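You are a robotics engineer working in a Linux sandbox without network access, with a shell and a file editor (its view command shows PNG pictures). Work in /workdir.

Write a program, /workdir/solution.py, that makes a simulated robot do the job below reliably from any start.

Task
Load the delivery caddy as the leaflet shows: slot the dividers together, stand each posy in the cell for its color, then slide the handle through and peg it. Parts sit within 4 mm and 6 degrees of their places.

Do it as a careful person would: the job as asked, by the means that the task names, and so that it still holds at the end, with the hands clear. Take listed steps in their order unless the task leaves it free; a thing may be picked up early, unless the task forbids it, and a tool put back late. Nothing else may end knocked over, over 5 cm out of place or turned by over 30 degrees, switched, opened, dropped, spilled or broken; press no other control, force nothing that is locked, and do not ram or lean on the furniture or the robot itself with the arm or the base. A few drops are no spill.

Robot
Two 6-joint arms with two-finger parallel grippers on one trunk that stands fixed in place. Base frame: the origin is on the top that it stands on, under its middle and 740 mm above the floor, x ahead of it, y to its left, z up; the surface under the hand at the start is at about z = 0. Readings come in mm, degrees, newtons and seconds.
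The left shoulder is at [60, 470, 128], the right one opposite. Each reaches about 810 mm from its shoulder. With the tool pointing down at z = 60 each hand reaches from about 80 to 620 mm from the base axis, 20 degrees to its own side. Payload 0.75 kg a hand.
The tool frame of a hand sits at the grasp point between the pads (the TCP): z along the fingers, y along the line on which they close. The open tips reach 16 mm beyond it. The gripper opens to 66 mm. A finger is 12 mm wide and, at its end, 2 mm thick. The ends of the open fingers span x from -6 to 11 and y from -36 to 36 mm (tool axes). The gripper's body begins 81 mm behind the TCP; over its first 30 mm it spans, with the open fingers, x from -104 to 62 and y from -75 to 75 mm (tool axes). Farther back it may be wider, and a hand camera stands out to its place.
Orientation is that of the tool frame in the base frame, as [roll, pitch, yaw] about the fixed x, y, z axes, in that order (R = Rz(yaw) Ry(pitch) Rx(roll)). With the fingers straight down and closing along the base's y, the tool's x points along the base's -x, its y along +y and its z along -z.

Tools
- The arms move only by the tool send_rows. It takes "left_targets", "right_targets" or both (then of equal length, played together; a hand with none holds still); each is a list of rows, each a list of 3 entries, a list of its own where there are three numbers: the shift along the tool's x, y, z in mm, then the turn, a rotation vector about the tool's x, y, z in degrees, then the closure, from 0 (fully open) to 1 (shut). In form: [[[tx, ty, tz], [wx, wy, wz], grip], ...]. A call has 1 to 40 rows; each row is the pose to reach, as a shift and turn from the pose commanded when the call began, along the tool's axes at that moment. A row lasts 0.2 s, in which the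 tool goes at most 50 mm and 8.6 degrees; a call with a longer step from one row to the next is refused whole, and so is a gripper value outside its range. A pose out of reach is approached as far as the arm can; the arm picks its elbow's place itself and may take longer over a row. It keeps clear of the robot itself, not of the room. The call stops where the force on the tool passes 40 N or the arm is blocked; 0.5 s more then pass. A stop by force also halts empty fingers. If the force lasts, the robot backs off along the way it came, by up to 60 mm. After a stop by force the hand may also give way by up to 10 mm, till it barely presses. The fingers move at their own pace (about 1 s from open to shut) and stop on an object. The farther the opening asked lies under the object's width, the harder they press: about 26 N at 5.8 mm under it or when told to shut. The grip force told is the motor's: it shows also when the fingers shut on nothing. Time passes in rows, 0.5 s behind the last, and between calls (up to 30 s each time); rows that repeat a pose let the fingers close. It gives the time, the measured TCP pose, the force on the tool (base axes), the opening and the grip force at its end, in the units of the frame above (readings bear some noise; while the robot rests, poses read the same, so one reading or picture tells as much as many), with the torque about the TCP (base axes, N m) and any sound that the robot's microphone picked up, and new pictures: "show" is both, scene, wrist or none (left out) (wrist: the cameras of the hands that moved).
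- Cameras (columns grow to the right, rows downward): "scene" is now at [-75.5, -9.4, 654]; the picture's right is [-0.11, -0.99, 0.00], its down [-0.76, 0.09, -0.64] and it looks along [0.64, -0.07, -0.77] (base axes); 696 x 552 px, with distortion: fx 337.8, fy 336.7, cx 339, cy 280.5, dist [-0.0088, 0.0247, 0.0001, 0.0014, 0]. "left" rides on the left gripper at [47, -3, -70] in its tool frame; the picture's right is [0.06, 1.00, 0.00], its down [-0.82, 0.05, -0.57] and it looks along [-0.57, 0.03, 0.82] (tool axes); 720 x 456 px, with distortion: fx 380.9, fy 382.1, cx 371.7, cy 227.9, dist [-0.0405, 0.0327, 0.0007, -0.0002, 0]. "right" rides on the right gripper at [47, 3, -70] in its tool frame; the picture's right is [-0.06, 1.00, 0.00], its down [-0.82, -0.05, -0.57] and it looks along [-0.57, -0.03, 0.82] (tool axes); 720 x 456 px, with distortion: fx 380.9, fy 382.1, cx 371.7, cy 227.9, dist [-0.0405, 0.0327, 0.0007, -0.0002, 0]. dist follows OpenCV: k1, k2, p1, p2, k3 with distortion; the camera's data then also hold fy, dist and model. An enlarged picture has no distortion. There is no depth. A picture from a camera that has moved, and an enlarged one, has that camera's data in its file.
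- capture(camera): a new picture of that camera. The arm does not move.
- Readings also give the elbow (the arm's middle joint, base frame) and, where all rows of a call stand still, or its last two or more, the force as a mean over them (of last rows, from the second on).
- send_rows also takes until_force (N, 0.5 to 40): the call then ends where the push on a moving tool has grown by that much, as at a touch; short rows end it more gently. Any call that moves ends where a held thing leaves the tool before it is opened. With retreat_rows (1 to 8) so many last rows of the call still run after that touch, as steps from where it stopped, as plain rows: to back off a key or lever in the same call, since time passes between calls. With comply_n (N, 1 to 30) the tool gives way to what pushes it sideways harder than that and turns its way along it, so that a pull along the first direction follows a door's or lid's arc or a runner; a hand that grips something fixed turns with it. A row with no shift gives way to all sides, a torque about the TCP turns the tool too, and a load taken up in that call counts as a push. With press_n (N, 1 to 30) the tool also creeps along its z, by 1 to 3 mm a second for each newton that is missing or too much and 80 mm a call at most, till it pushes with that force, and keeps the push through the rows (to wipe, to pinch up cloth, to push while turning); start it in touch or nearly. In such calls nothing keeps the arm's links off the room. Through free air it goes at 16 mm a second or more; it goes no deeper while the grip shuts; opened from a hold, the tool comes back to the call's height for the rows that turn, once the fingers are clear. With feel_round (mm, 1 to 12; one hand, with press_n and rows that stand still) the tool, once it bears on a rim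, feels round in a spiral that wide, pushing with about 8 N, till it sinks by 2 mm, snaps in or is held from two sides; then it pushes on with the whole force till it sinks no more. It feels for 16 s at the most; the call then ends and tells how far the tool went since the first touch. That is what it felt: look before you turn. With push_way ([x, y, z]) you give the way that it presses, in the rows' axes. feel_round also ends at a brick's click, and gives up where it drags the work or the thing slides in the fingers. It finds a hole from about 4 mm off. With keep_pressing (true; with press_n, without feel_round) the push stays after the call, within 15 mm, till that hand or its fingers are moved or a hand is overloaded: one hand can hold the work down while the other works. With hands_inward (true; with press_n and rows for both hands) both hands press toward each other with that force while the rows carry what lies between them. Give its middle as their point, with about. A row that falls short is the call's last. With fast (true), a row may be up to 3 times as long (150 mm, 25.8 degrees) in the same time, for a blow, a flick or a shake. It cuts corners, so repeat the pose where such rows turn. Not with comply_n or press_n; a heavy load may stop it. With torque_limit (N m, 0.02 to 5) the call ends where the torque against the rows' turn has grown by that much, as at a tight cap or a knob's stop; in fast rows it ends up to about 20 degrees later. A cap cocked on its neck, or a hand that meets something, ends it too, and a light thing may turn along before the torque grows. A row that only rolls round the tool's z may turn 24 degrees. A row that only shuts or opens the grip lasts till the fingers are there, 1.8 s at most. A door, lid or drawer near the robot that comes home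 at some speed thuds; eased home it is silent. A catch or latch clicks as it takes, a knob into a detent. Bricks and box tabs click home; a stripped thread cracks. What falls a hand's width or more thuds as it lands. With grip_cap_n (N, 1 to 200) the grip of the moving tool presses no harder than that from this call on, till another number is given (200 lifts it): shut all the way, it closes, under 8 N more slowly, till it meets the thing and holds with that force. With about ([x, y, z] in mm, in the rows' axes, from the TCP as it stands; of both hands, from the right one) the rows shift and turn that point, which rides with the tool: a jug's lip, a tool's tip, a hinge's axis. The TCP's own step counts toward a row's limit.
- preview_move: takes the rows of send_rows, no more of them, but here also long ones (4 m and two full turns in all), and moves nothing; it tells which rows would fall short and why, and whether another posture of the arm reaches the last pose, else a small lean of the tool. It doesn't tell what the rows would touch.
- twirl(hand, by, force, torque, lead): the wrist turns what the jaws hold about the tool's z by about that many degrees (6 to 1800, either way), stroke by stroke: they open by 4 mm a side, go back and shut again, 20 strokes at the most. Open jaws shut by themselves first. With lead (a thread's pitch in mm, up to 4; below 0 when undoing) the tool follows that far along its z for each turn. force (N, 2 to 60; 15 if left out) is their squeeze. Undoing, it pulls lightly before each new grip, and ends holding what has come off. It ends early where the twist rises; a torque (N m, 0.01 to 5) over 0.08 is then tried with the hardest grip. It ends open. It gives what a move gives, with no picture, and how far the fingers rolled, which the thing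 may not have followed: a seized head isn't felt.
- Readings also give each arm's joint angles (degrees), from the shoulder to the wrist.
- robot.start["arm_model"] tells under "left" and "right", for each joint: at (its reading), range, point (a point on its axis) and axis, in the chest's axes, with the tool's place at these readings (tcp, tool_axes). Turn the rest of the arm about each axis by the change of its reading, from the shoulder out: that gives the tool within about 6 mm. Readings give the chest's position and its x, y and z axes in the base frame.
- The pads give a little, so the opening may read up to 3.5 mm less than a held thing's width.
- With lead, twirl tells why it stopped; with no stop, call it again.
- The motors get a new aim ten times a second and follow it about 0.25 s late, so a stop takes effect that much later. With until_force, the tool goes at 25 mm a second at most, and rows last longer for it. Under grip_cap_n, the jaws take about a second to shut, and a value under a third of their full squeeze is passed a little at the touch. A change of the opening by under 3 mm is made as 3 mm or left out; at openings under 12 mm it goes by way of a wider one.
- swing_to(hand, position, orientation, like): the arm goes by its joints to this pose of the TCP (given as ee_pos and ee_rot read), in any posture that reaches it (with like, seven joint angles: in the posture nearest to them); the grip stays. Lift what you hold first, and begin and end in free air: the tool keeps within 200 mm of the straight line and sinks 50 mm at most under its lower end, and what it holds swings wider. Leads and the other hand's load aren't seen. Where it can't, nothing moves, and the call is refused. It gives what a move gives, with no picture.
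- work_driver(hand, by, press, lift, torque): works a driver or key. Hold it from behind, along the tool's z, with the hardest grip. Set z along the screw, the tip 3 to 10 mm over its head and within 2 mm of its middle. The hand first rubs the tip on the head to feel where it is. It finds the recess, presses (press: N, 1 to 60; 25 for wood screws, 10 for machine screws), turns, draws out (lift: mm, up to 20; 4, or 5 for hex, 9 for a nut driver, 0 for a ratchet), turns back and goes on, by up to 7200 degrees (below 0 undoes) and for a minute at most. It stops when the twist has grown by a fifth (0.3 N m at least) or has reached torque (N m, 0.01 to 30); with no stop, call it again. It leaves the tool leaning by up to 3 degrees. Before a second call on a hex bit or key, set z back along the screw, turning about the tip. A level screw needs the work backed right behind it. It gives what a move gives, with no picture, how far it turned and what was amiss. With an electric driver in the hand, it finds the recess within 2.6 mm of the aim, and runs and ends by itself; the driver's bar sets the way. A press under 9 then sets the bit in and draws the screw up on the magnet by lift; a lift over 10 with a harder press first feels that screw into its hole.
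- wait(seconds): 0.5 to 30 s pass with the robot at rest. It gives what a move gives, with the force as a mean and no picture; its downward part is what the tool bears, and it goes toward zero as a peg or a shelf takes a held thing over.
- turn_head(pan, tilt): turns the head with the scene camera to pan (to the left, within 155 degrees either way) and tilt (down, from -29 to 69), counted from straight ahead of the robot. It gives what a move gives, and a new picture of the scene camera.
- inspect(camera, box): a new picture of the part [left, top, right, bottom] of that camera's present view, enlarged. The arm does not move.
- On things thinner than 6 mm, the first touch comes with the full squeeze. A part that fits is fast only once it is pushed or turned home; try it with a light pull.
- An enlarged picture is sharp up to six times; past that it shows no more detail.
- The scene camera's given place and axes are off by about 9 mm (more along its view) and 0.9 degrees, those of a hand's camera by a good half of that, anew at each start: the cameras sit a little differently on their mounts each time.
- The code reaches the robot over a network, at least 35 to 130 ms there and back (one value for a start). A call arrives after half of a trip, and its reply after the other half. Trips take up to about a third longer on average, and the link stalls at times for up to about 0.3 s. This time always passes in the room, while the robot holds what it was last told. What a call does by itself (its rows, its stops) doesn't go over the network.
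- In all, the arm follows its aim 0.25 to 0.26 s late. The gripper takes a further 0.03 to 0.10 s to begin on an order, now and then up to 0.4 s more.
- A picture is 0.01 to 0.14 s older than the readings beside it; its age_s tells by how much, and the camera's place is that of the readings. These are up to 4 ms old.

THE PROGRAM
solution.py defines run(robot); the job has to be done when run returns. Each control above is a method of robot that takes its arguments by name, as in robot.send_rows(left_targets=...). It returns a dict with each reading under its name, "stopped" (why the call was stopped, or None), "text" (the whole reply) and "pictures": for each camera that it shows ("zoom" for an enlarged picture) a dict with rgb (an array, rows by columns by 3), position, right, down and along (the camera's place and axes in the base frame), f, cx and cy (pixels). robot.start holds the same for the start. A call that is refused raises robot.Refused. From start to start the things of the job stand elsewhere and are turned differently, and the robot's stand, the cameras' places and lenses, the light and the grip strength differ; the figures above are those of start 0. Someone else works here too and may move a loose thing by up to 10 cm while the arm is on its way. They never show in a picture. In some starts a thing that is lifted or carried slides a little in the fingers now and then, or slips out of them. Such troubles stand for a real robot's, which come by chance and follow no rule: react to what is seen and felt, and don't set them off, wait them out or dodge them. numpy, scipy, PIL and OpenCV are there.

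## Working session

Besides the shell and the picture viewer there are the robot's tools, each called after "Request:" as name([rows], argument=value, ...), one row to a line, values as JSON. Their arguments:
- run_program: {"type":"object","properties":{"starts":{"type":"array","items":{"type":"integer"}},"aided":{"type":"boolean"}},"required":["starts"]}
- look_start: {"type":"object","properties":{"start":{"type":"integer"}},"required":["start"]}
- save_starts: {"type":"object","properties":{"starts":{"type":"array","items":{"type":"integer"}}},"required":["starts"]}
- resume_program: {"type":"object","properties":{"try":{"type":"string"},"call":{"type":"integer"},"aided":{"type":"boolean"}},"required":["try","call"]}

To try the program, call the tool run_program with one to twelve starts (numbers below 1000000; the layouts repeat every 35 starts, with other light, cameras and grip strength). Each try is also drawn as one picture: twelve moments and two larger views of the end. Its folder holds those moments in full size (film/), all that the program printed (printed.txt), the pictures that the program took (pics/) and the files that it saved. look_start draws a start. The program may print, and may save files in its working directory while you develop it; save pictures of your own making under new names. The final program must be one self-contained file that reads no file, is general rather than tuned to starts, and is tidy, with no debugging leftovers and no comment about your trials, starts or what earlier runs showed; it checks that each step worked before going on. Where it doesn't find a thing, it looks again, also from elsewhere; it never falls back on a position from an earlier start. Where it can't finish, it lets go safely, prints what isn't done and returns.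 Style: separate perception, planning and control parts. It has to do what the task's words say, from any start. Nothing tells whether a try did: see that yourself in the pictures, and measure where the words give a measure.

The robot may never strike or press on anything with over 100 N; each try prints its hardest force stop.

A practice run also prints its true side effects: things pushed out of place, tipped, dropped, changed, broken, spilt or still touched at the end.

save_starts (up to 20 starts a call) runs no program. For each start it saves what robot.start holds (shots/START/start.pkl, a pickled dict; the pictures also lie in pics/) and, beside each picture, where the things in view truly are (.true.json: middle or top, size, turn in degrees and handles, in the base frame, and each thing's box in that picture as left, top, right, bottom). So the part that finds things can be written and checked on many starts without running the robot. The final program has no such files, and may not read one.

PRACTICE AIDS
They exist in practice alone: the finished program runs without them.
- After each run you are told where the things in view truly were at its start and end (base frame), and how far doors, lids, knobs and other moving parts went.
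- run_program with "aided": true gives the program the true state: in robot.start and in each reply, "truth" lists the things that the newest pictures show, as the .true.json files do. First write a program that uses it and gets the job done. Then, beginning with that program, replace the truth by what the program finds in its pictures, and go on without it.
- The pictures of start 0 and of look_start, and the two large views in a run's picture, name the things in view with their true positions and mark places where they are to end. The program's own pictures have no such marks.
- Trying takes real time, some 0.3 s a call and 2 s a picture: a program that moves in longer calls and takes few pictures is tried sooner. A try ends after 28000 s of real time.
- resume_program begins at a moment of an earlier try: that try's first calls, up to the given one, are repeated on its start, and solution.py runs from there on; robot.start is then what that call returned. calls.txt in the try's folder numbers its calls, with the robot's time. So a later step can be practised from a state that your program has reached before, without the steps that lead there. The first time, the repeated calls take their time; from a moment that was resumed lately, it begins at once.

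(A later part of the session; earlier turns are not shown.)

Request:
run_program(starts=[2083,2118,2077,2079,2066,2067,2068,2069,2070,2071,2084])

```text
start 2083: the program ran to its end; ended at 927 s after 682 calls; force stops 0; side effects: none; picture: runs/049_start2083/film.png
truly, at the start (base frame, mm): delivery caddy middle [338.0, 60.0, 87.0], turned -89.0 degrees; long divider middle [400.0, 381.0, 28.0], turned 0.0 degrees; short divider middle [325.0, 345.0, 28.0], turned 0.0 degrees; short divider middle [475.0, 345.0, 28.0], turned 0.0 degrees; short divider middle [400.0, 309.0, 28.0], turned 0.0 degrees; table posy middle [268.0, -223.0, 62.0], turned -84.0 degrees; table posy middle [635.0, -230.0, 62.0], turned 167.0 degrees; table posy middle [107.0, -247.0, 62.0], turned -162.0 degrees; table posy middle [160.0, 145.0, 62.0], turned 33.0 degrees; table posy middle [303.0, -305.0, 62.0], turned -68.0 degrees; table posy middle [420.0, -225.0, 62.0], turned 56.0 degrees; table posy middle [525.0, -182.0, 62.0], turned 169.0 degrees; table posy middle [457.0, 5.0, 62.0], turned -5.0 degrees; handle bar middle [231.0, 77.0, 9.0], turned -90.0 degrees; handle peg middle [290.0, 268.0, 8.0], turned 128.0 degrees; handle peg middle [406.0, 443.0, 8.0], turned -51.0 degrees
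truly, at the end (base frame, mm): delivery caddy middle [336.0, 67.0, 87.0], turned -90.0 degrees; long divider middle [336.0, 66.0, 32.0], turned -91.0 degrees; short divider middle [336.0, 67.0, 32.0], turned 0.0 degrees; short divider middle [337.0, 130.0, 32.0], turned 0.0 degrees; short divider middle [335.0, 3.0, 32.0], turned 0.0 degrees; table posy middle [368.0, 98.0, 72.0], turned -44.0 degrees; table posy middle [304.0, 98.0, 72.0], turned -129.0 degrees; table posy middle [369.0, -28.0, 72.0], turned -142.0 degrees; table posy middle [368.0, 160.0, 72.0], turned 2.0 degrees; table posy middle [304.0, -29.0, 72.0], turned -35.0 degrees; table posy middle [306.0, 160.0, 72.0], turned 116.0 degrees; table posy middle [368.0, 34.0, 72.0], turned -140.0 degrees; table posy middle [305.0, 36.0, 72.0], turned -96.0 degrees; handle bar middle [336.0, 66.0, 151.0], turned -90.0 degrees; handle peg middle [335.0, -79.0, 157.0], turned -166.0 degrees; handle peg middle [337.0, 212.0, 157.0], turned -2.0 degrees
Setback: the bar pushes against the caddy.
Setback: the bar is not where it was expected.
The caddy is loaded.

start 2118: the program ran to its end; ended at 867 s after 626 calls; force stops 0; side effects: none; picture: runs/049_start2118/film.png
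truly, at the start (base frame, mm): delivery caddy middle [338.0, 60.0, 87.0], turned -89.0 degrees; long divider middle [400.0, 381.0, 28.0], turned 0.0 degrees; short divider middle [325.0, 345.0, 28.0], turned 0.0 degrees; short divider middle [475.0, 345.0, 28.0], turned 0.0 degrees; short divider middle [400.0, 309.0, 28.0], turned 0.0 degrees; table posy middle [268.0, -223.0, 62.0], turned -84.0 degrees; table posy middle [635.0, -230.0, 62.0], turned 167.0 degrees; table posy middle [107.0, -247.0, 62.0], turned -162.0 degrees; table posy middle [160.0, 145.0, 62.0], turned 33.0 degrees; table posy middle [303.0, -306.0, 62.0], turned -68.0 degrees; table posy middle [419.0, -225.0, 62.0], turned 56.0 degrees; table posy middle [525.0, -182.0, 62.0], turned 169.0 degrees; table posy middle [457.0, 5.0, 62.0], turned -5.0 degrees; handle bar middle [231.0, 77.0, 9.0], turned -90.0 degrees; handle peg middle [290.0, 268.0, 8.0], turned 128.0 degrees; handle peg middle [406.0, 443.0, 8.0], turned -51.0 degrees
truly, at the end (base frame, mm): delivery caddy middle [338.0, 60.0, 87.0], turned -89.0 degrees; long divider middle [338.0, 60.0, 32.0], turned -89.0 degrees; short divider middle [338.0, 60.0, 32.0], turned 1.0 degrees; short divider middle [337.0, 124.0, 32.0], turned 1.0 degrees; short divider middle [339.0, -3.0, 32.0], turned 1.0 degrees; table posy middle [370.0, 92.0, 72.0], turned -42.0 degrees; table posy middle [370.0, 30.0, 72.0], turned 146.0 degrees; table posy middle [371.0, -35.0, 72.0], turned -141.0 degrees; table posy middle [309.0, -35.0, 72.0], turned 25.0 degrees; table posy middle [368.0, 156.0, 72.0], turned -97.0 degrees; table posy middle [305.0, 154.0, 72.0], turned 117.0 degrees; table posy middle [306.0, 91.0, 72.0], turned 160.0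 degrees; table posy middle [307.0, 29.0, 72.0], turned -94.0 degrees; handle bar middle [339.0, 60.0, 151.0], turned -89.0 degrees; handle peg middle [342.0, -85.0, 157.0], turned -164.0 degrees; handle peg middle [336.0, 204.0, 157.0], turned 5.0 degrees
The caddy is loaded.

start 2077: the program ran to its end; ended at 882 s after 581 calls; force stops 0; side effects: none; picture: runs/049_start2077/film.png
truly, at the start (base frame, mm): delivery caddy middle [303.0, 1.0, 87.0], turned -103.0 degrees; long divider middle [376.0, 293.0, 28.0], turned -5.0 degrees; short divider middle [298.0, 264.0, 28.0], turned -5.0 degrees; short divider middle [448.0, 252.0, 28.0], turned -5.0 degrees; short divider middle [370.0, 222.0, 28.0], turned -5.0 degrees; table posy middle [108.0, -176.0, 62.0], turned 86.0 degrees; table posy middle [242.0, -212.0, 62.0], turned 44.0 degrees; table posy middle [372.0, -311.0, 62.0], turned 88.0 degrees; table posy middle [139.0, -291.0, 62.0], turned -45.0 degrees; table posy middle [279.0, -355.0, 62.0], turned 122.0 degrees; table posy middle [511.0, -301.0, 62.0], turned -145.0 degrees; table posy middle [485.0, -421.0, 62.0], turned 96.0 degrees; table posy middle [-1.0, -322.0, 62.0], turned 170.0 degrees; handle bar middle [179.0, -33.0, 9.0], turned -90.0 degrees; handle peg middle [124.0, 83.0, 8.0], turned -146.0 degrees; handle peg middle [125.0, 336.0, 8.0], turned -153.0 degrees
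truly, at the end (base frame, mm): delivery caddy middle [303.0, 1.0, 87.0], turned -103.0 degrees; long divider middle [303.0, 1.0, 32.0], turned 77.0 degrees; short divider middle [288.0, -61.0, 32.0], turned -13.0 degrees; short divider middle [318.0, 63.0, 32.0], turned -13.0 degrees; short divider middle [303.0, 0.0, 32.0], turned -13.0 degrees; table posy middle [342.0, 25.0, 72.0], turned 124.0 degrees; table posy middle [326.0, -37.0, 72.0], turned 30.0 degrees; table posy middle [313.0, -98.0, 72.0], turned 85.0 degrees; table posy middle [355.0, 86.0, 72.0], turned -88.0 degrees; table posy middle [251.0, -83.0, 72.0], turned 127.0 degrees; table posy middle [294.0, 99.0, 72.0], turned -78.0 degrees; table posy middle [279.0, 38.0, 72.0], turned -177.0 degrees; table posy middle [266.0, -23.0, 72.0], turned 37.0 degrees; handle bar middle [302.0, 1.0, 151.0], turned -103.0 degrees; handle peg middle [336.0, 142.0, 157.0], turned 0.0 degrees; handle peg middle [269.0, -141.0, 157.0], turned 153.0 degrees
The caddy is loaded.

start 2079: the program ran to its end; ended at 762 s after 569 calls; force stops 0; side effects: none; picture: runs/049_start2079/film.png
truly, at the start (base frame, mm): delivery caddy middle [343.0, 122.0, 87.0], turned 95.0 degrees; long divider middle [413.0, 405.0, 28.0], turned 0.0 degrees; short divider middle [338.0, 369.0, 28.0], turned 0.0 degrees; short divider middle [488.0, 369.0, 28.0], turned 0.0 degrees; short divider middle [413.0, 333.0, 28.0], turned 0.0 degrees; table posy middle [442.0, -265.0, 62.0], turned -172.0 degrees; table posy middle [451.0, -70.0, 62.0], turned 104.0 degrees; table posy middle [539.0, -240.0, 62.0], turned 61.0 degrees; table posy middle [110.0, -62.0, 62.0], turned 69.0 degrees; table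 posy middle [174.0, -214.0, 62.0], turned 167.0 degrees; table posy middle [477.0, 25.0, 62.0], turned -3.0 degrees; table posy middle [437.0, -146.0, 62.0], turned 4.0 degrees; table posy middle [284.0, -111.0, 62.0], turned 20.0 degrees; handle bar middle [219.0, 103.0, 9.0], turned 91.0 degrees; handle peg middle [163.0, 316.0, 8.0], turned -137.0 degrees; handle peg middle [139.0, 217.0, 8.0], turned 10.0 degrees
truly, at the end (base frame, mm): delivery caddy middle [343.0, 122.0, 87.0], turned 95.0 degrees; long divider middle [342.0, 122.0, 32.0], turned -85.0 degrees; short divider middle [337.0, 185.0, 32.0], turned 5.0 degrees; short divider middle [348.0, 58.0, 32.0], turned 5.0 degrees; short divider middle [343.0, 122.0, 32.0], turned 5.0 degrees; table posy middle [304.0, 214.0, 72.0], turned -108.0 degrees; table posy middle [309.0, 152.0, 72.0], turned 78.0 degrees; table posy middle [315.0, 89.0, 72.0], turned 86.0 degrees; table posy middle [319.0, 25.0, 72.0], turned 142.0 degrees; table posy middle [366.0, 218.0, 72.0], turned -67.0 degrees; table posy middle [371.0, 155.0, 72.0], turned 81.0 degrees; table posy middle [377.0, 94.0, 72.0], turned 9.0 degrees; table posy middle [382.0, 31.0, 72.0], turned -35.0 degrees; handle bar middle [344.0, 122.0, 151.0], turned 95.0 degrees; handle peg middle [356.0, -23.0, 157.0], turned 174.0 degrees; handle peg middle [332.0, 267.0, 157.0], turned 5.0 degrees
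The caddy is loaded.

start 2066: the program ran to its end; ended at 752 s after 573 calls; force stops 0; side effects: none; picture: runs/049_start2066/film.png
truly, at the start (base frame, mm): delivery caddy middle [377.0, 38.0, 87.0], turned -83.0 degrees; long divider middle [409.0, 358.0, 28.0], turned -11.0 degrees; short divider middle [329.0, 337.0, 28.0], turned -11.0 degrees; short divider middle [476.0, 309.0, 28.0], turned -11.0 degrees; short divider middle [395.0, 288.0, 28.0], turned -11.0 degrees; table posy middle [373.0, -313.0, 62.0], turned -93.0 degrees; table posy middle [572.0, -256.0, 62.0], turned -81.0 degrees; table posy middle [475.0, -321.0, 62.0], turned -174.0 degrees; table posy middle [120.0, -158.0, 62.0], turned -153.0 degrees; table posy middle [251.0, -368.0, 62.0], turned -171.0 degrees; table posy middle [428.0, -180.0, 62.0], turned -101.0 degrees; table posy middle [247.0, -218.0, 62.0], turned 168.0 degrees; table posy middle [341.0, -174.0, 62.0], turned -57.0 degrees; handle bar middle [238.0, 27.0, 9.0], turned 93.0 degrees; handle peg middle [167.0, 33.0, 8.0], turned -47.0 degrees; handle peg middle [197.0, 105.0, 8.0], turned -108.0 degrees
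truly, at the end (base frame, mm): delivery caddy middle [377.0, 38.0, 87.0], turned -83.0 degrees; long divider middle [377.0, 38.0, 32.0], turned -83.0 degrees; short divider middle [370.0, 101.0, 32.0], turned 7.0 degrees; short divider middle [377.0, 38.0, 32.0], turned 7.0 degrees; short divider middle [384.0, -25.0, 32.0], turned 7.0 degrees; table posy middle [404.0, 73.0, 72.0], turned -7.0 degrees; table posy middle [344.0, 67.0, 72.0], turned -26.0 degrees; table posy middle [349.0, 4.0, 72.0], turned -117.0 degrees; table posy middle [397.0, 136.0, 72.0], turned 152.0 degrees; table posy middle [356.0, -59.0, 72.0], turned -174.0 degrees; table posy middle [335.0, 129.0, 72.0], turned -89.0 degrees; table posy middle [412.0, 10.0, 72.0], turned -132.0 degrees; table posy middle [420.0, -51.0, 72.0], turned -74.0 degrees; handle bar middle [377.0, 38.0, 151.0], turned 97.0 degrees; handle peg middle [360.0, 182.0, 157.0], turned 8.0 degrees; handle peg middle [395.0, -107.0, 157.0], turned -170.0 degrees
The caddy is loaded.

start 2067: the program ran to its end; ended at 877 s after 606 calls; force stops 0; side effects: none; picture: runs/049_start2067/film.png
truly, at the start (base frame, mm): delivery caddy middle [336.0, 162.0, 87.0], turned 93.0 degrees; long divider middle [403.0, 546.0, 28.0], turned 6.0 degrees; short divider middle [332.0, 502.0, 28.0], turned 6.0 degrees; short divider middle [481.0, 517.0, 28.0], turned 6.0 degrees; short divider middle [410.0, 474.0, 28.0], turned 6.0 degrees; table posy middle [414.0, -34.0, 62.0], turned 172.0 degrees; table posy middle [542.0, -186.0, 62.0], turned -20.0 degrees; table posy middle [505.0, -77.0, 62.0], turned -46.0 degrees; table posy middle [134.0, -45.0, 62.0], turned 45.0 degrees; table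 posy middle [144.0, -159.0, 62.0], turned -158.0 degrees; table posy middle [405.0, -123.0, 62.0], turned -35.0 degrees; table posy middle [310.0, -29.0, 62.0], turned 84.0 degrees; table posy middle [224.0, -61.0, 62.0], turned 115.0 degrees; handle bar middle [104.0, 220.0, 9.0], turned 73.0 degrees; handle peg middle [281.0, 393.0, 8.0], turned -97.0 degrees; handle peg middle [216.0, 188.0, 8.0], turned 111.0 degrees
truly, at the end (base frame, mm): delivery caddy middle [336.0, 162.0, 87.0], turned 93.0 degrees; long divider middle [336.0, 162.0, 32.0], turned -87.0 degrees; short divider middle [332.0, 225.0, 32.0], turned 3.0 degrees; short divider middle [336.0, 162.0, 32.0], turned 3.0 degrees; short divider middle [339.0, 99.0, 32.0], turned 3.0 degrees; table posy middle [300.0, 254.0, 72.0], turned -155.0 degrees; table posy middle [303.0, 192.0, 72.0], turned 53.0 degrees; table posy middle [306.0, 130.0, 72.0], turned -33.0 degrees; table posy middle [362.0, 257.0, 72.0], turned -132.0 degrees; table posy middle [310.0, 66.0, 72.0], turned -124.0 degrees; table posy middle [365.0, 194.0, 72.0], turned 38.0 degrees; table posy middle [369.0, 132.0, 72.0], turned 78.0 degrees; table posy middle [373.0, 70.0, 72.0], turned 49.0 degrees; handle bar middle [336.0, 161.0, 151.0], turned 93.0 degrees; handle peg middle [329.0, 307.0, 157.0], turned 18.0 degrees; handle peg middle [344.0, 16.0, 157.0], turned 167.0 degrees
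The caddy is loaded.

start 2068: the program ran to its end; ended at 1021 s after 737 calls; force stops 0; side effects: none; picture: runs/049_start2068/film.png
truly, at the start (base frame, mm): delivery caddy middle [345.0, 80.0, 87.0], turned -90.0 degrees; long divider middle [452.0, 409.0, 28.0], turned -3.0 degrees; short divider middle [376.0, 377.0, 28.0], turned -3.0 degrees; short divider middle [525.0, 369.0, 28.0], turned -3.0 degrees; short divider middle [449.0, 337.0, 28.0], turned -3.0 degrees; table posy middle [171.0, -189.0, 62.0], turned 8.0 degrees; table posy middle [294.0, -133.0, 62.0], turned 82.0 degrees; table posy middle [366.0, -121.0, 62.0], turned 88.0 degrees; table posy middle [513.0, -193.0, 62.0], turned 79.0 degrees; table posy middle [657.0, -240.0, 62.0], turned 109.0 degrees; table posy middle [473.0, -73.0, 62.0], turned 171.0 degrees; table posy middle [469.0, 115.0, 62.0], turned -175.0 degrees; table posy middle [400.0, -252.0, 62.0], turned 84.0 degrees; handle bar middle [126.0, 103.0, 9.0], turned 70.0 degrees; handle peg middle [338.0, 247.0, 8.0], turned -24.0 degrees; dinner candle middle [445.0, -355.0, 63.0], turned -90.0 degrees
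truly, at the end (base frame, mm): delivery caddy middle [345.0, 80.0, 87.0], turned -90.0 degrees; long divider middle [345.0, 80.0, 32.0], turned -90.0 degrees; short divider middle [345.0, 16.0, 32.0], turned 0.0 degrees; short divider middle [345.0, 144.0, 32.0], turned 0.0 degrees; short divider middle [345.0, 80.0, 32.0], turned 0.0 degrees; table posy middle [379.0, 111.0, 72.0], turned 37.0 degrees; table posy middle [376.0, 48.0, 72.0], turned 72.0 degrees; table posy middle [376.0, -15.0, 72.0], turned 79.0 degrees; table posy middle [313.0, -15.0, 72.0], turned -1.0 degrees; table posy middle [374.0, 175.0, 72.0], turned 159.0 degrees; table posy middle [314.0, 173.0, 72.0], turned -179.0 degrees; table posy middle [314.0, 111.0, 72.0], turned -40.0 degrees; table posy middle [314.0, 49.0, 72.0], turned 120.0 degrees; handle bar middle [345.0, 80.0, 151.0], turned 90.0 degrees; handle peg middle [345.0, 225.0, 157.0], turned -15.0 degrees; handle peg middle [344.0, -65.0, 157.0], turned -105.0 degrees
Setback: the purple posy of the front row is not in its place.
Setback: the purple posy of the front row is not in its place.
Setback: the peg has been moved.
The caddy is loaded.

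start 2069: the program ran to its end; ended at 915 s after 661 calls; force stops 0; side effects: none; picture: runs/049_start2069/film.png
truly, at the start (base frame, mm): delivery caddy middle [359.0, 14.0, 87.0], turned -91.0 degrees; long divider middle [386.0, 365.0, 28.0], turned -2.0 degrees; short divider middle [309.0, 332.0, 28.0], turned -2.0 degrees; short divider middle [459.0, 326.0, 28.0], turned -2.0 degrees; short divider middle [383.0, 293.0, 28.0], turned -2.0 degrees; table posy middle [463.0, -319.0, 62.0], turned 150.0 degrees; table posy middle [371.0, -318.0, 62.0], turned 97.0 degrees; table posy middle [547.0, -314.0, 62.0], turned -165.0 degrees; table posy middle [76.0, -156.0, 62.0], turned -98.0 degrees; table posy middle [68.0, -253.0, 62.0], turned -94.0 degrees; table posy middle [323.0, -217.0, 62.0], turned 130.0 degrees; table posy middle [131.0, -37.0, 62.0], turned 16.0 degrees; table posy middle [153.0, -298.0, 62.0], turned 103.0 degrees; handle bar middle [227.0, 61.0, 9.0], turned -91.0 degrees; handle peg middle [185.0, 381.0, 8.0], turned -173.0 degrees; handle peg middle [172.0, 95.0, 8.0], turned -88.0 degrees
truly, at the end (base frame, mm): delivery caddy middle [403.0, -22.0, 87.0], turned -88.0 degrees; long divider middle [403.0, -22.0, 32.0], turned -88.0 degrees; short divider middle [405.0, -85.0, 32.0], turned 2.0 degrees; short divider middle [401.0, 42.0, 32.0], turned 2.0 degrees; short divider middle [402.0, -22.0, 32.0], turned 2.0 degrees; table posy middle [368.0, 72.0, 72.0], turned 91.0 degrees; table posy middle [435.0, -52.0, 72.0], turned 138.0 degrees; table posy middle [438.0, -114.0, 72.0], turned 67.0 degrees; table posy middle [432.0, 73.0, 72.0], turned -27.0 degrees; table posy middle [376.0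, -118.0, 72.0], turned -62.0 degrees; table posy middle [434.0, 11.0, 72.0], turned 151.0 degrees; table posy middle [372.0, 10.0, 72.0], turned 7.0 degrees; table posy middle [373.0, -55.0, 72.0], turned 154.0 degrees; handle bar middle [403.0, -22.0, 151.0], turned -88.0 degrees; handle peg middle [408.0, -167.0, 157.0], turned -164.0 degrees; handle peg middle [399.0, 123.0, 157.0], turned 14.0 degrees
Setback: the caddy has been moved.
The caddy is loaded.

start 2070: the program ran to its end; ended at 853 s after 604 calls; force stops 0; side effects: none; picture: runs/049_start2070/film.png
truly, at the start (base frame, mm): delivery caddy middle [320.0, 158.0, 87.0], turned -88.0 degrees; long divider middle [394.0, 468.0, 28.0], turned -5.0 degrees; short divider middle [316.0, 439.0, 28.0], turned -5.0 degrees; short divider middle [465.0, 425.0, 28.0], turned -5.0 degrees; short divider middle [387.0, 397.0, 28.0], turned -5.0 degrees; table posy middle [454.0, -192.0, 62.0], turned -5.0 degrees; table posy middle [129.0, -5.0, 62.0], turned -104.0 degrees; table posy middle [473.0, 157.0, 62.0], turned -98.0 degrees; table posy middle [87.0, 104.0, 62.0], turned 127.0 degrees; table posy middle [127.0, -203.0, 62.0], turned 143.0 degrees; table posy middle [374.0, -85.0, 62.0], turned 180.0 degrees; table posy middle [249.0, -191.0, 62.0], turned -157.0 degrees; table posy middle [449.0, 2.0, 62.0], turned 16.0 degrees; handle bar middle [199.0, 104.0, 9.0], turned -92.0 degrees; handle peg middle [178.0, 402.0, 8.0], turned 7.0 degrees; handle peg middle [151.0, 352.0, 8.0], turned 98.0 degrees
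truly, at the end (base frame, mm): delivery caddy middle [320.0, 158.0, 87.0], turned -88.0 degrees; long divider middle [319.0, 158.0, 32.0], turned -88.0 degrees; short divider middle [320.0, 158.0, 32.0], turned 2.0 degrees; short divider middle [318.0, 223.0, 32.0], turned 2.0 degrees; short divider middle [321.0, 94.0, 32.0], turned 2.0 degrees; table posy middle [285.0, 255.0, 72.0], turned 86.0 degrees; table posy middle [353.0, 128.0, 72.0], turned -112.0 degrees; table posy middle [291.0, 126.0, 72.0], turned -15.0 degrees; table posy middle [348.0, 253.0, 72.0], turned -150.0 degrees; table posy middle [292.0, 62.0, 72.0], turned -175.0 degrees; table posy middle [349.0, 189.0, 72.0], turned -128.0 degrees; table posy middle [287.0, 189.0, 72.0], turned 156.0 degrees; table posy middle [354.0, 66.0, 72.0], turned -24.0 degrees; handle bar middle [320.0, 158.0, 151.0], turned -88.0 degrees; handle peg middle [314.0, 303.0, 157.0], turned 17.0 degrees; handle peg middle [326.0, 13.0, 157.0], turned 168.0 degrees
The caddy is loaded.

start 2071: the program ran to its end; ended at 703 s after 543 calls; force stops 0; side effects: none; picture: runs/049_start2071/film.png
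truly, at the start (base frame, mm): delivery caddy middle [398.0, 57.0, 87.0], turned -86.0 degrees; long divider middle [389.0, 345.0, 28.0], turned 5.0 degrees; short divider middle [317.0, 303.0, 28.0], turned 5.0 degrees; short divider middle [466.0, 315.0, 28.0], turned 5.0 degrees; short divider middle [394.0, 273.0, 28.0], turned 5.0 degrees; table posy middle [104.0, -121.0, 62.0], turned 148.0 degrees; table posy middle [454.0, -146.0, 62.0], turned 170.0 degrees; table posy middle [323.0, -330.0, 62.0], turned 163.0 degrees; table posy middle [499.0, -296.0, 62.0], turned -104.0 degrees; table posy middle [69.0, -208.0, 62.0], turned 23.0 degrees; table posy middle [410.0, -278.0, 62.0], turned -175.0 degrees; table posy middle [368.0, -147.0, 62.0], turned 163.0 degrees; table posy middle [170.0, -227.0, 62.0], turned -107.0 degrees; handle bar middle [268.0, 9.0, 9.0], turned -97.0 degrees; handle peg middle [131.0, 118.0, 8.0], turned -153.0 degrees; handle peg middle [302.0, 415.0, 8.0], turned 36.0 degrees
truly, at the end (base frame, mm): delivery caddy middle [398.0, 57.0, 87.0], turned -86.0 degrees; long divider middle [398.0, 57.0, 32.0], turned -86.0 degrees; short divider middle [401.0, -6.0, 32.0], turned 4.0 degrees; short divider middle [398.0, 58.0, 32.0], turned 4.0 degrees; short divider middle [394.0, 120.0, 32.0], turned 4.0 degrees; table posy middle [428.0, 90.0, 72.0], turned 152.0 degrees; table posy middle [364.0, 86.0, 72.0], turned 148.0 degrees; table posy middle [370.0, 25.0, 72.0], turned -153.0 degrees; table posy middle [373.0, -39.0, 72.0], turned -131.0 degrees; table posy middle [426.0, 153.0, 72.0], turned 117.0 degrees; table posy middle [361.0, 149.0, 72.0], turned -71.0 degrees; table posy middle [432.0, 29.0, 72.0], turned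 169.0 degrees; table posy middle [435.0, -34.0, 72.0], turned -92.0 degrees; handle bar middle [398.0, 56.0, 151.0], turned -86.0 degrees; handle peg middle [407.0, -89.0, 157.0], turned -174.0 degrees; handle peg middle [389.0, 201.0, 157.0], turned 3.0 degrees
The caddy is loaded.

start 2084: the program ran to its end; ended at 812 s after 604 calls; force stops 0; side effects: none; picture: runs/049_start2084/film.png
truly, at the start (base frame, mm): delivery caddy middle [354.0, 84.0, 87.0], turned -86.0 degrees; long divider middle [395.0, 382.0, 28.0], turned -6.0 degrees; short divider middle [316.0, 354.0, 28.0], turned -6.0 degrees; short divider middle [466.0, 338.0, 28.0], turned -6.0 degrees; short divider middle [387.0, 310.0, 28.0], turned -6.0 degrees; table posy middle [292.0, -288.0, 62.0], turned 90.0 degrees; table posy middle [347.0, -184.0, 62.0], turned 73.0 degrees; table posy middle [558.0, -324.0, 62.0], turned -147.0 degrees; table posy middle [111.0, -109.0, 62.0], turned -137.0 degrees; table posy middle [56.0, -214.0, 62.0], turned 81.0 degrees; table posy middle [374.0, -288.0, 62.0], turned -82.0 degrees; table posy middle [461.0, -181.0, 62.0], turned 152.0 degrees; table posy middle [170.0, -279.0, 62.0], turned -129.0 degrees; handle bar middle [225.0, -38.0, 9.0], turned -81.0 degrees; handle peg middle [141.0, 42.0, 8.0], turned -116.0 degrees; handle peg middle [125.0, 267.0, 8.0], turned -150.0 degrees
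truly, at the end (base frame, mm): delivery caddy middle [354.0, 84.0, 87.0], turned -86.0 degrees; long divider middle [354.0, 84.0, 32.0], turned -86.0 degrees; short divider middle [355.0, 84.0, 32.0], turned 3.0 degrees; short divider middle [350.0, 148.0, 32.0], turned 4.0 degrees; short divider middle [358.0, 21.0, 32.0], turned 4.0 degrees; table posy middle [385.0, 118.0, 72.0], turned 73.0 degrees; table posy middle [389.0, 55.0, 72.0], turned 108.0 degrees; table posy middle [392.0, -8.0, 72.0], turned -154.0 degrees; table posy middle [379.0, 181.0, 72.0], turned 167.0 degrees; table posy middle [330.0, -12.0, 72.0], turned 145.0 degrees; table posy middle [317.0, 175.0, 72.0], turned -18.0 degrees; table posy middle [321.0, 112.0, 72.0], turned -164.0 degrees; table posy middle [327.0, 51.0, 72.0], turned -105.0 degrees; handle bar middle [354.0, 83.0, 151.0], turned -86.0 degrees; handle peg middle [344.0, 228.0, 157.0], turned 5.0 degrees; handle peg middle [363.0, -62.0, 157.0], turned -164.0 degrees
The caddy is loaded.
```

```bash
cd /workdir; python3 dev/meas.py <<'E'
2083 336 67 -90|336 66 -91|336 67 0 337 130 0 335 3 0|368 98 304 98 369 -28 368 160 304 -29 306 160 368 34 305 36|336 66 -90|335 -79 337 212
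2118 338 60 -89|338 60 -89|338 60 1 337 124 1 339 -3 1|370 92 370 30 371 -35 309 -35 368 156 305 154 306 91 307 29|339 60 -89|342 -85 336 204
2077 303 1 -103|303 1 77|288 -61 -13 318 63 -13 303 0 -13|342 25 326 -37 313 -98 355 86 251 -83 294 99 279 38 266 -23|302 1 -103|336 142 269 -141
2079 343 122 95|342 122 -85|337 185 5 348 58 5 343 122 5|304 214 309 152 315 89 319 25 366 218 371 155 377 94 382 31|344 122 95|356 -23 332 267
2066 377 38 -83|377 38 -83|370 101 7 377 38 7 384 -25 7|404 73 344 67 349 4 397 136 356 -59 335 129 412 10 420 -51|377 38 97|360 182 395 -107
2067 336 162 93|336 162 -87|332 225 3 336 162 3 339 99 3|300 254 303 192 306 130 362 257 310 66 365 194 369 132 373 70|336 161 93|329 307 344 16
2068 345 80 -90|345 80 -90|345 16 0 345 144 0 345 80 0|379 111 376 48 376 -15 313 -15 374 175 314 173 314 111 314 49|345 80 90|345 225 344 -65
2069 403 -22 -88|403 -22 -88|405 -85 2 401 42 2 402 -22 2|368 72 435 -52 438 -114 432 73 376 -118 434 11 372 10 373 -55|403 -22 -88|408 -167 399 123
2070 320 158 -88|319 158 -88|320 158 2 318 223 2 321 94 2|285 255 353 128 291 126 348 253 292 62 349 189 287 189 354 66|320 158 -88|314 303 326 13
2071 398 57 -86|398 57 -86|401 -6 4 398 58 4 394 120 4|428 90 364 86 370 25 373 -39 426 153 361 149 432 29 435 -34|398 56 -86|407 -89 389 201
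2084 354 84 -86|354 84 -86|355 84 3 350 148 4 358 21 4|385 118 389 55 392 -8 379 181 330 -12 317 175 321 112 327 51|354 83 -86|344 228 363 -62
E
md5sum solution.py dev/v6_clean.py runs/049_start2083/solution.py; grep -n "open(\|pickle\|print(\|start [0-9]\|truth" solution.py; awk 'length>140' solution.py | wc -l
```

```text
2083 div 1.4 posy 2.1 bar 1.0 peg 1.4 turn 1 OK  bar x 1.0
2118 div 1.0 posy 1.1 bar 1.0 peg 2.1 turn 0 OK  bar x 0.0
2077 div 1.0 posy 1.3 bar 1.0 peg 1.3 turn 0 OK  bar x 0.2
2079 div 1.3 posy 1.4 bar 1.0 peg 1.8 turn 0 OK  bar x 0.1
2066 div 0.8 posy 2.6 bar 0.0 peg 1.2 turn 0 OK  bar x 0.0
2067 div 0.7 posy 1.4 bar 1.0 peg 1.0 turn 0 OK  bar x 1.0
2068 div 1.0 posy 2.5 bar 0.0 peg 1.4 turn 0 OK  bar x 0.0
2069 div 1.1 posy 2.3 bar 0.0 peg 1.4 turn 0 OK  bar x 0.0
2070 div 2.0 posy 3.7 bar 0.0 peg 1.3 turn 0 OK  bar x 0.0
2071 div 1.4 posy 3.2 bar 1.0 peg 2.0 turn 0 OK  bar x 1.0
2084 div 1.2 posy 2.3 bar 1.0 peg 1.7 turn 1 OK  bar x 1.0
a4706583a394e505322e55e5bb477021  solution.py
a4706583a394e505322e55e5bb477021  dev/v6_clean.py
a4706583a394e505322e55e5bb477021  runs/049_start2083/solution.py
2245:                print(f"Setback: {setback}.")
2273:        print(f"Giving up: {setback}.")
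2278:    print("Not done: " + ", ".join(step.name for step in job.undone()) if job.undone() else "The caddy is loaded.")
0
```

View /workdir/runs/049_start2083/film.png

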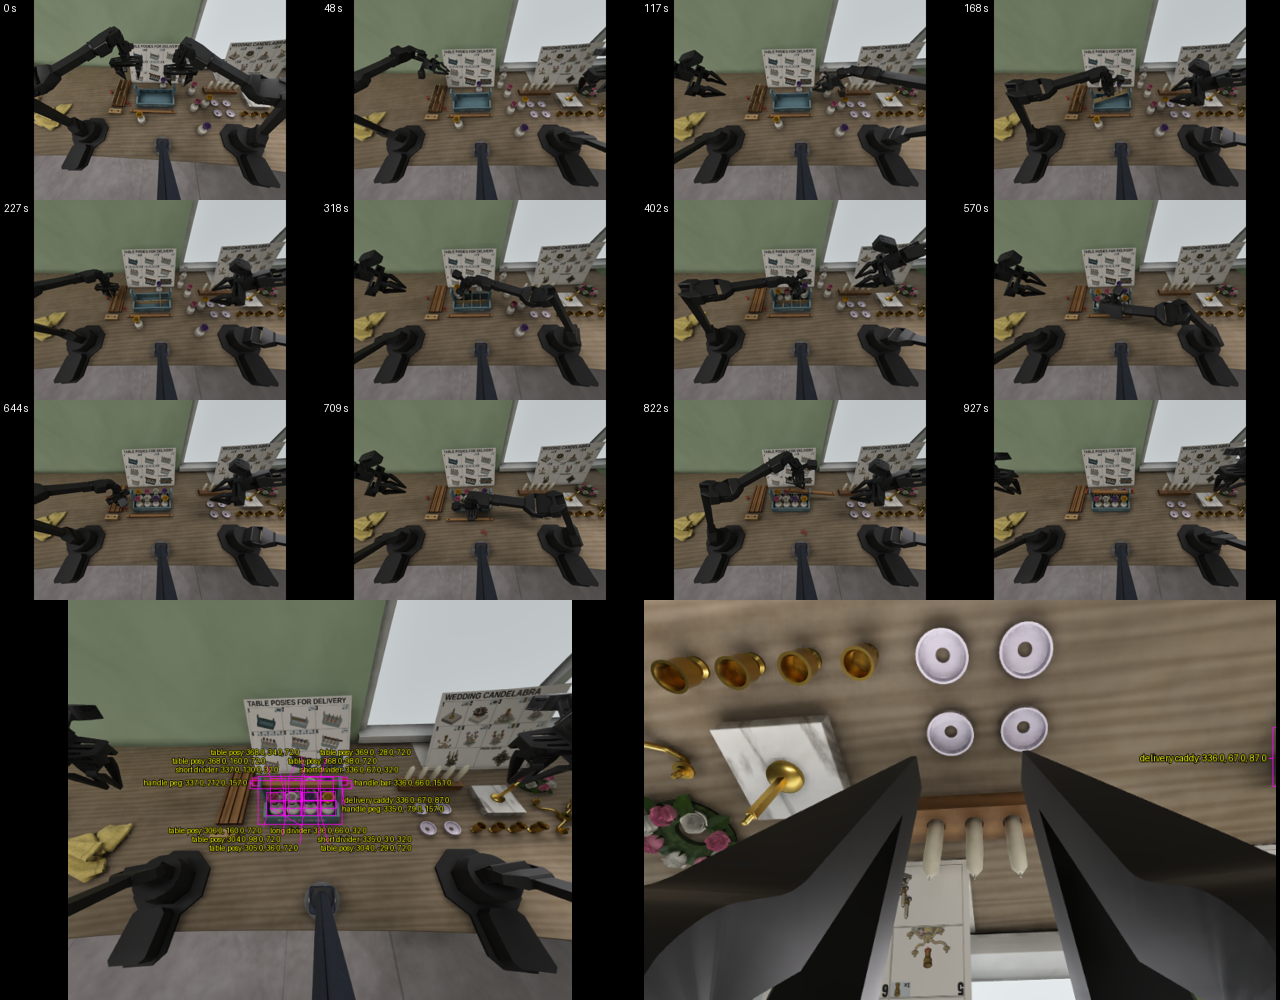

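```bash
cd /workdir; python3 -c "
import glob,cv2,numpy as np
T=[]
for d in sorted(glob.glob('runs/049_*')):
    im=cv2.imread(sorted(glob.glob(d+'/film/*.png'))[-1]); h,w=im.shape[:2]
    c=cv2.resize(im[int(.3*h):int(.74*h),int(.18*w):int(.72*w)],(440,284),interpolation=cv2.INTER_CUBIC); c=cv2.convertScaleAbs(c,alpha=110/c.mean())
    cv2.putText(c,d[-4:],(6,274),0,.7,(255,255,255),2); T.append(c)
T.append(0*T[0]); cv2.imwrite('dev/ends49.png',np.vstack([np.hstack(T[i:i+3]) for i in range(0,12,3)]))"
```

```text
(no output)
```

View /workdir/dev/ends49.png

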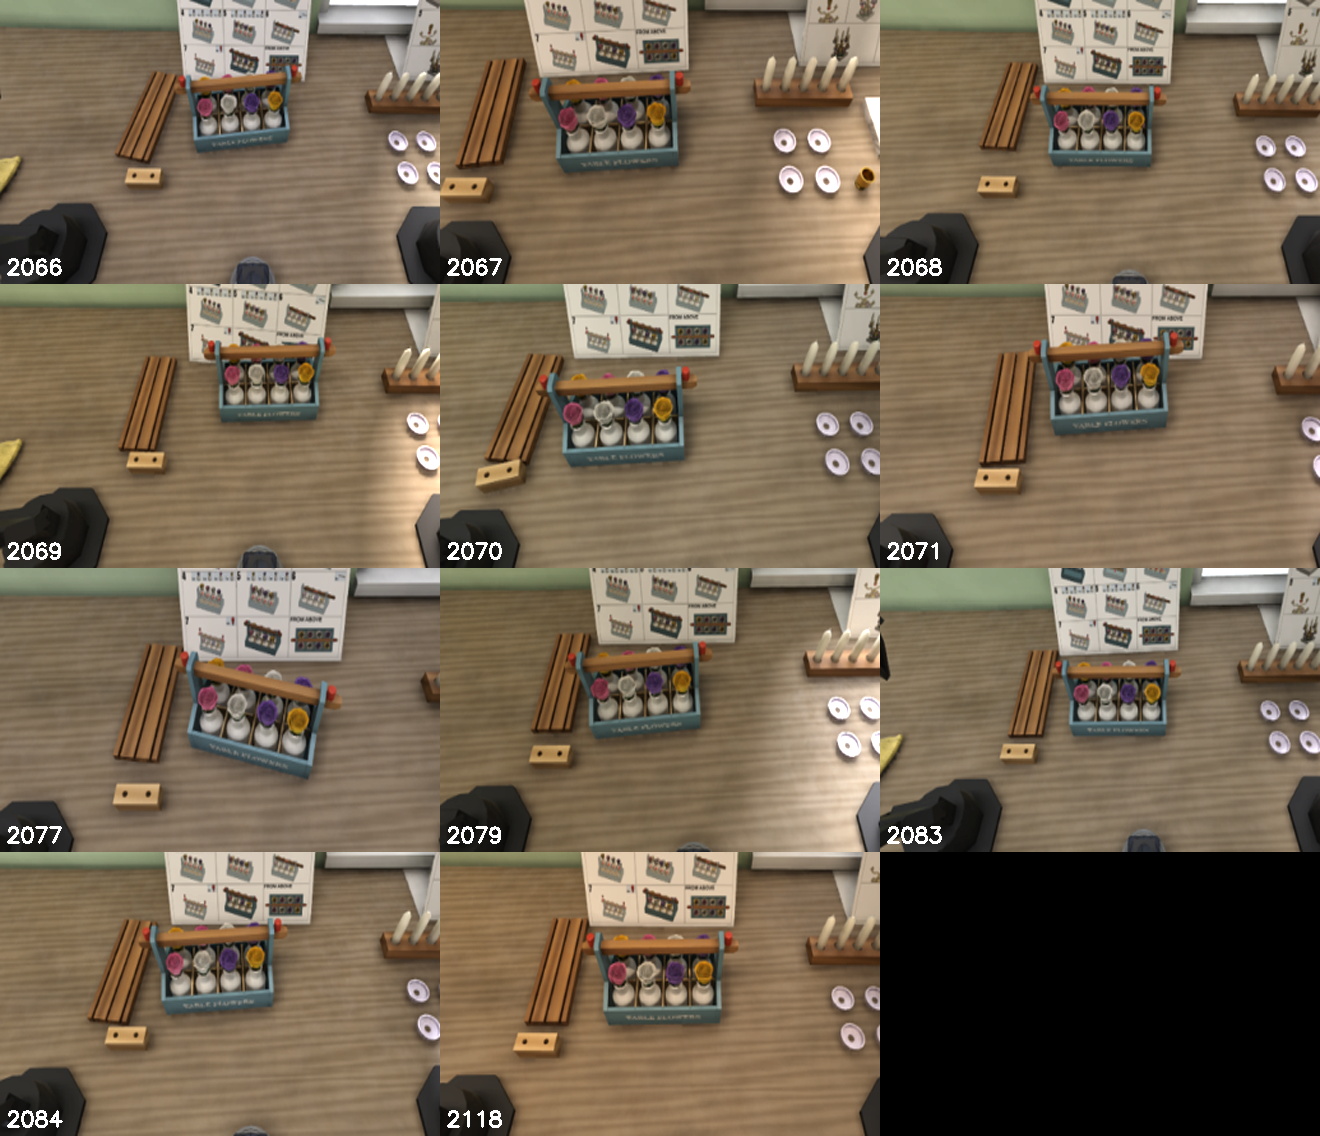

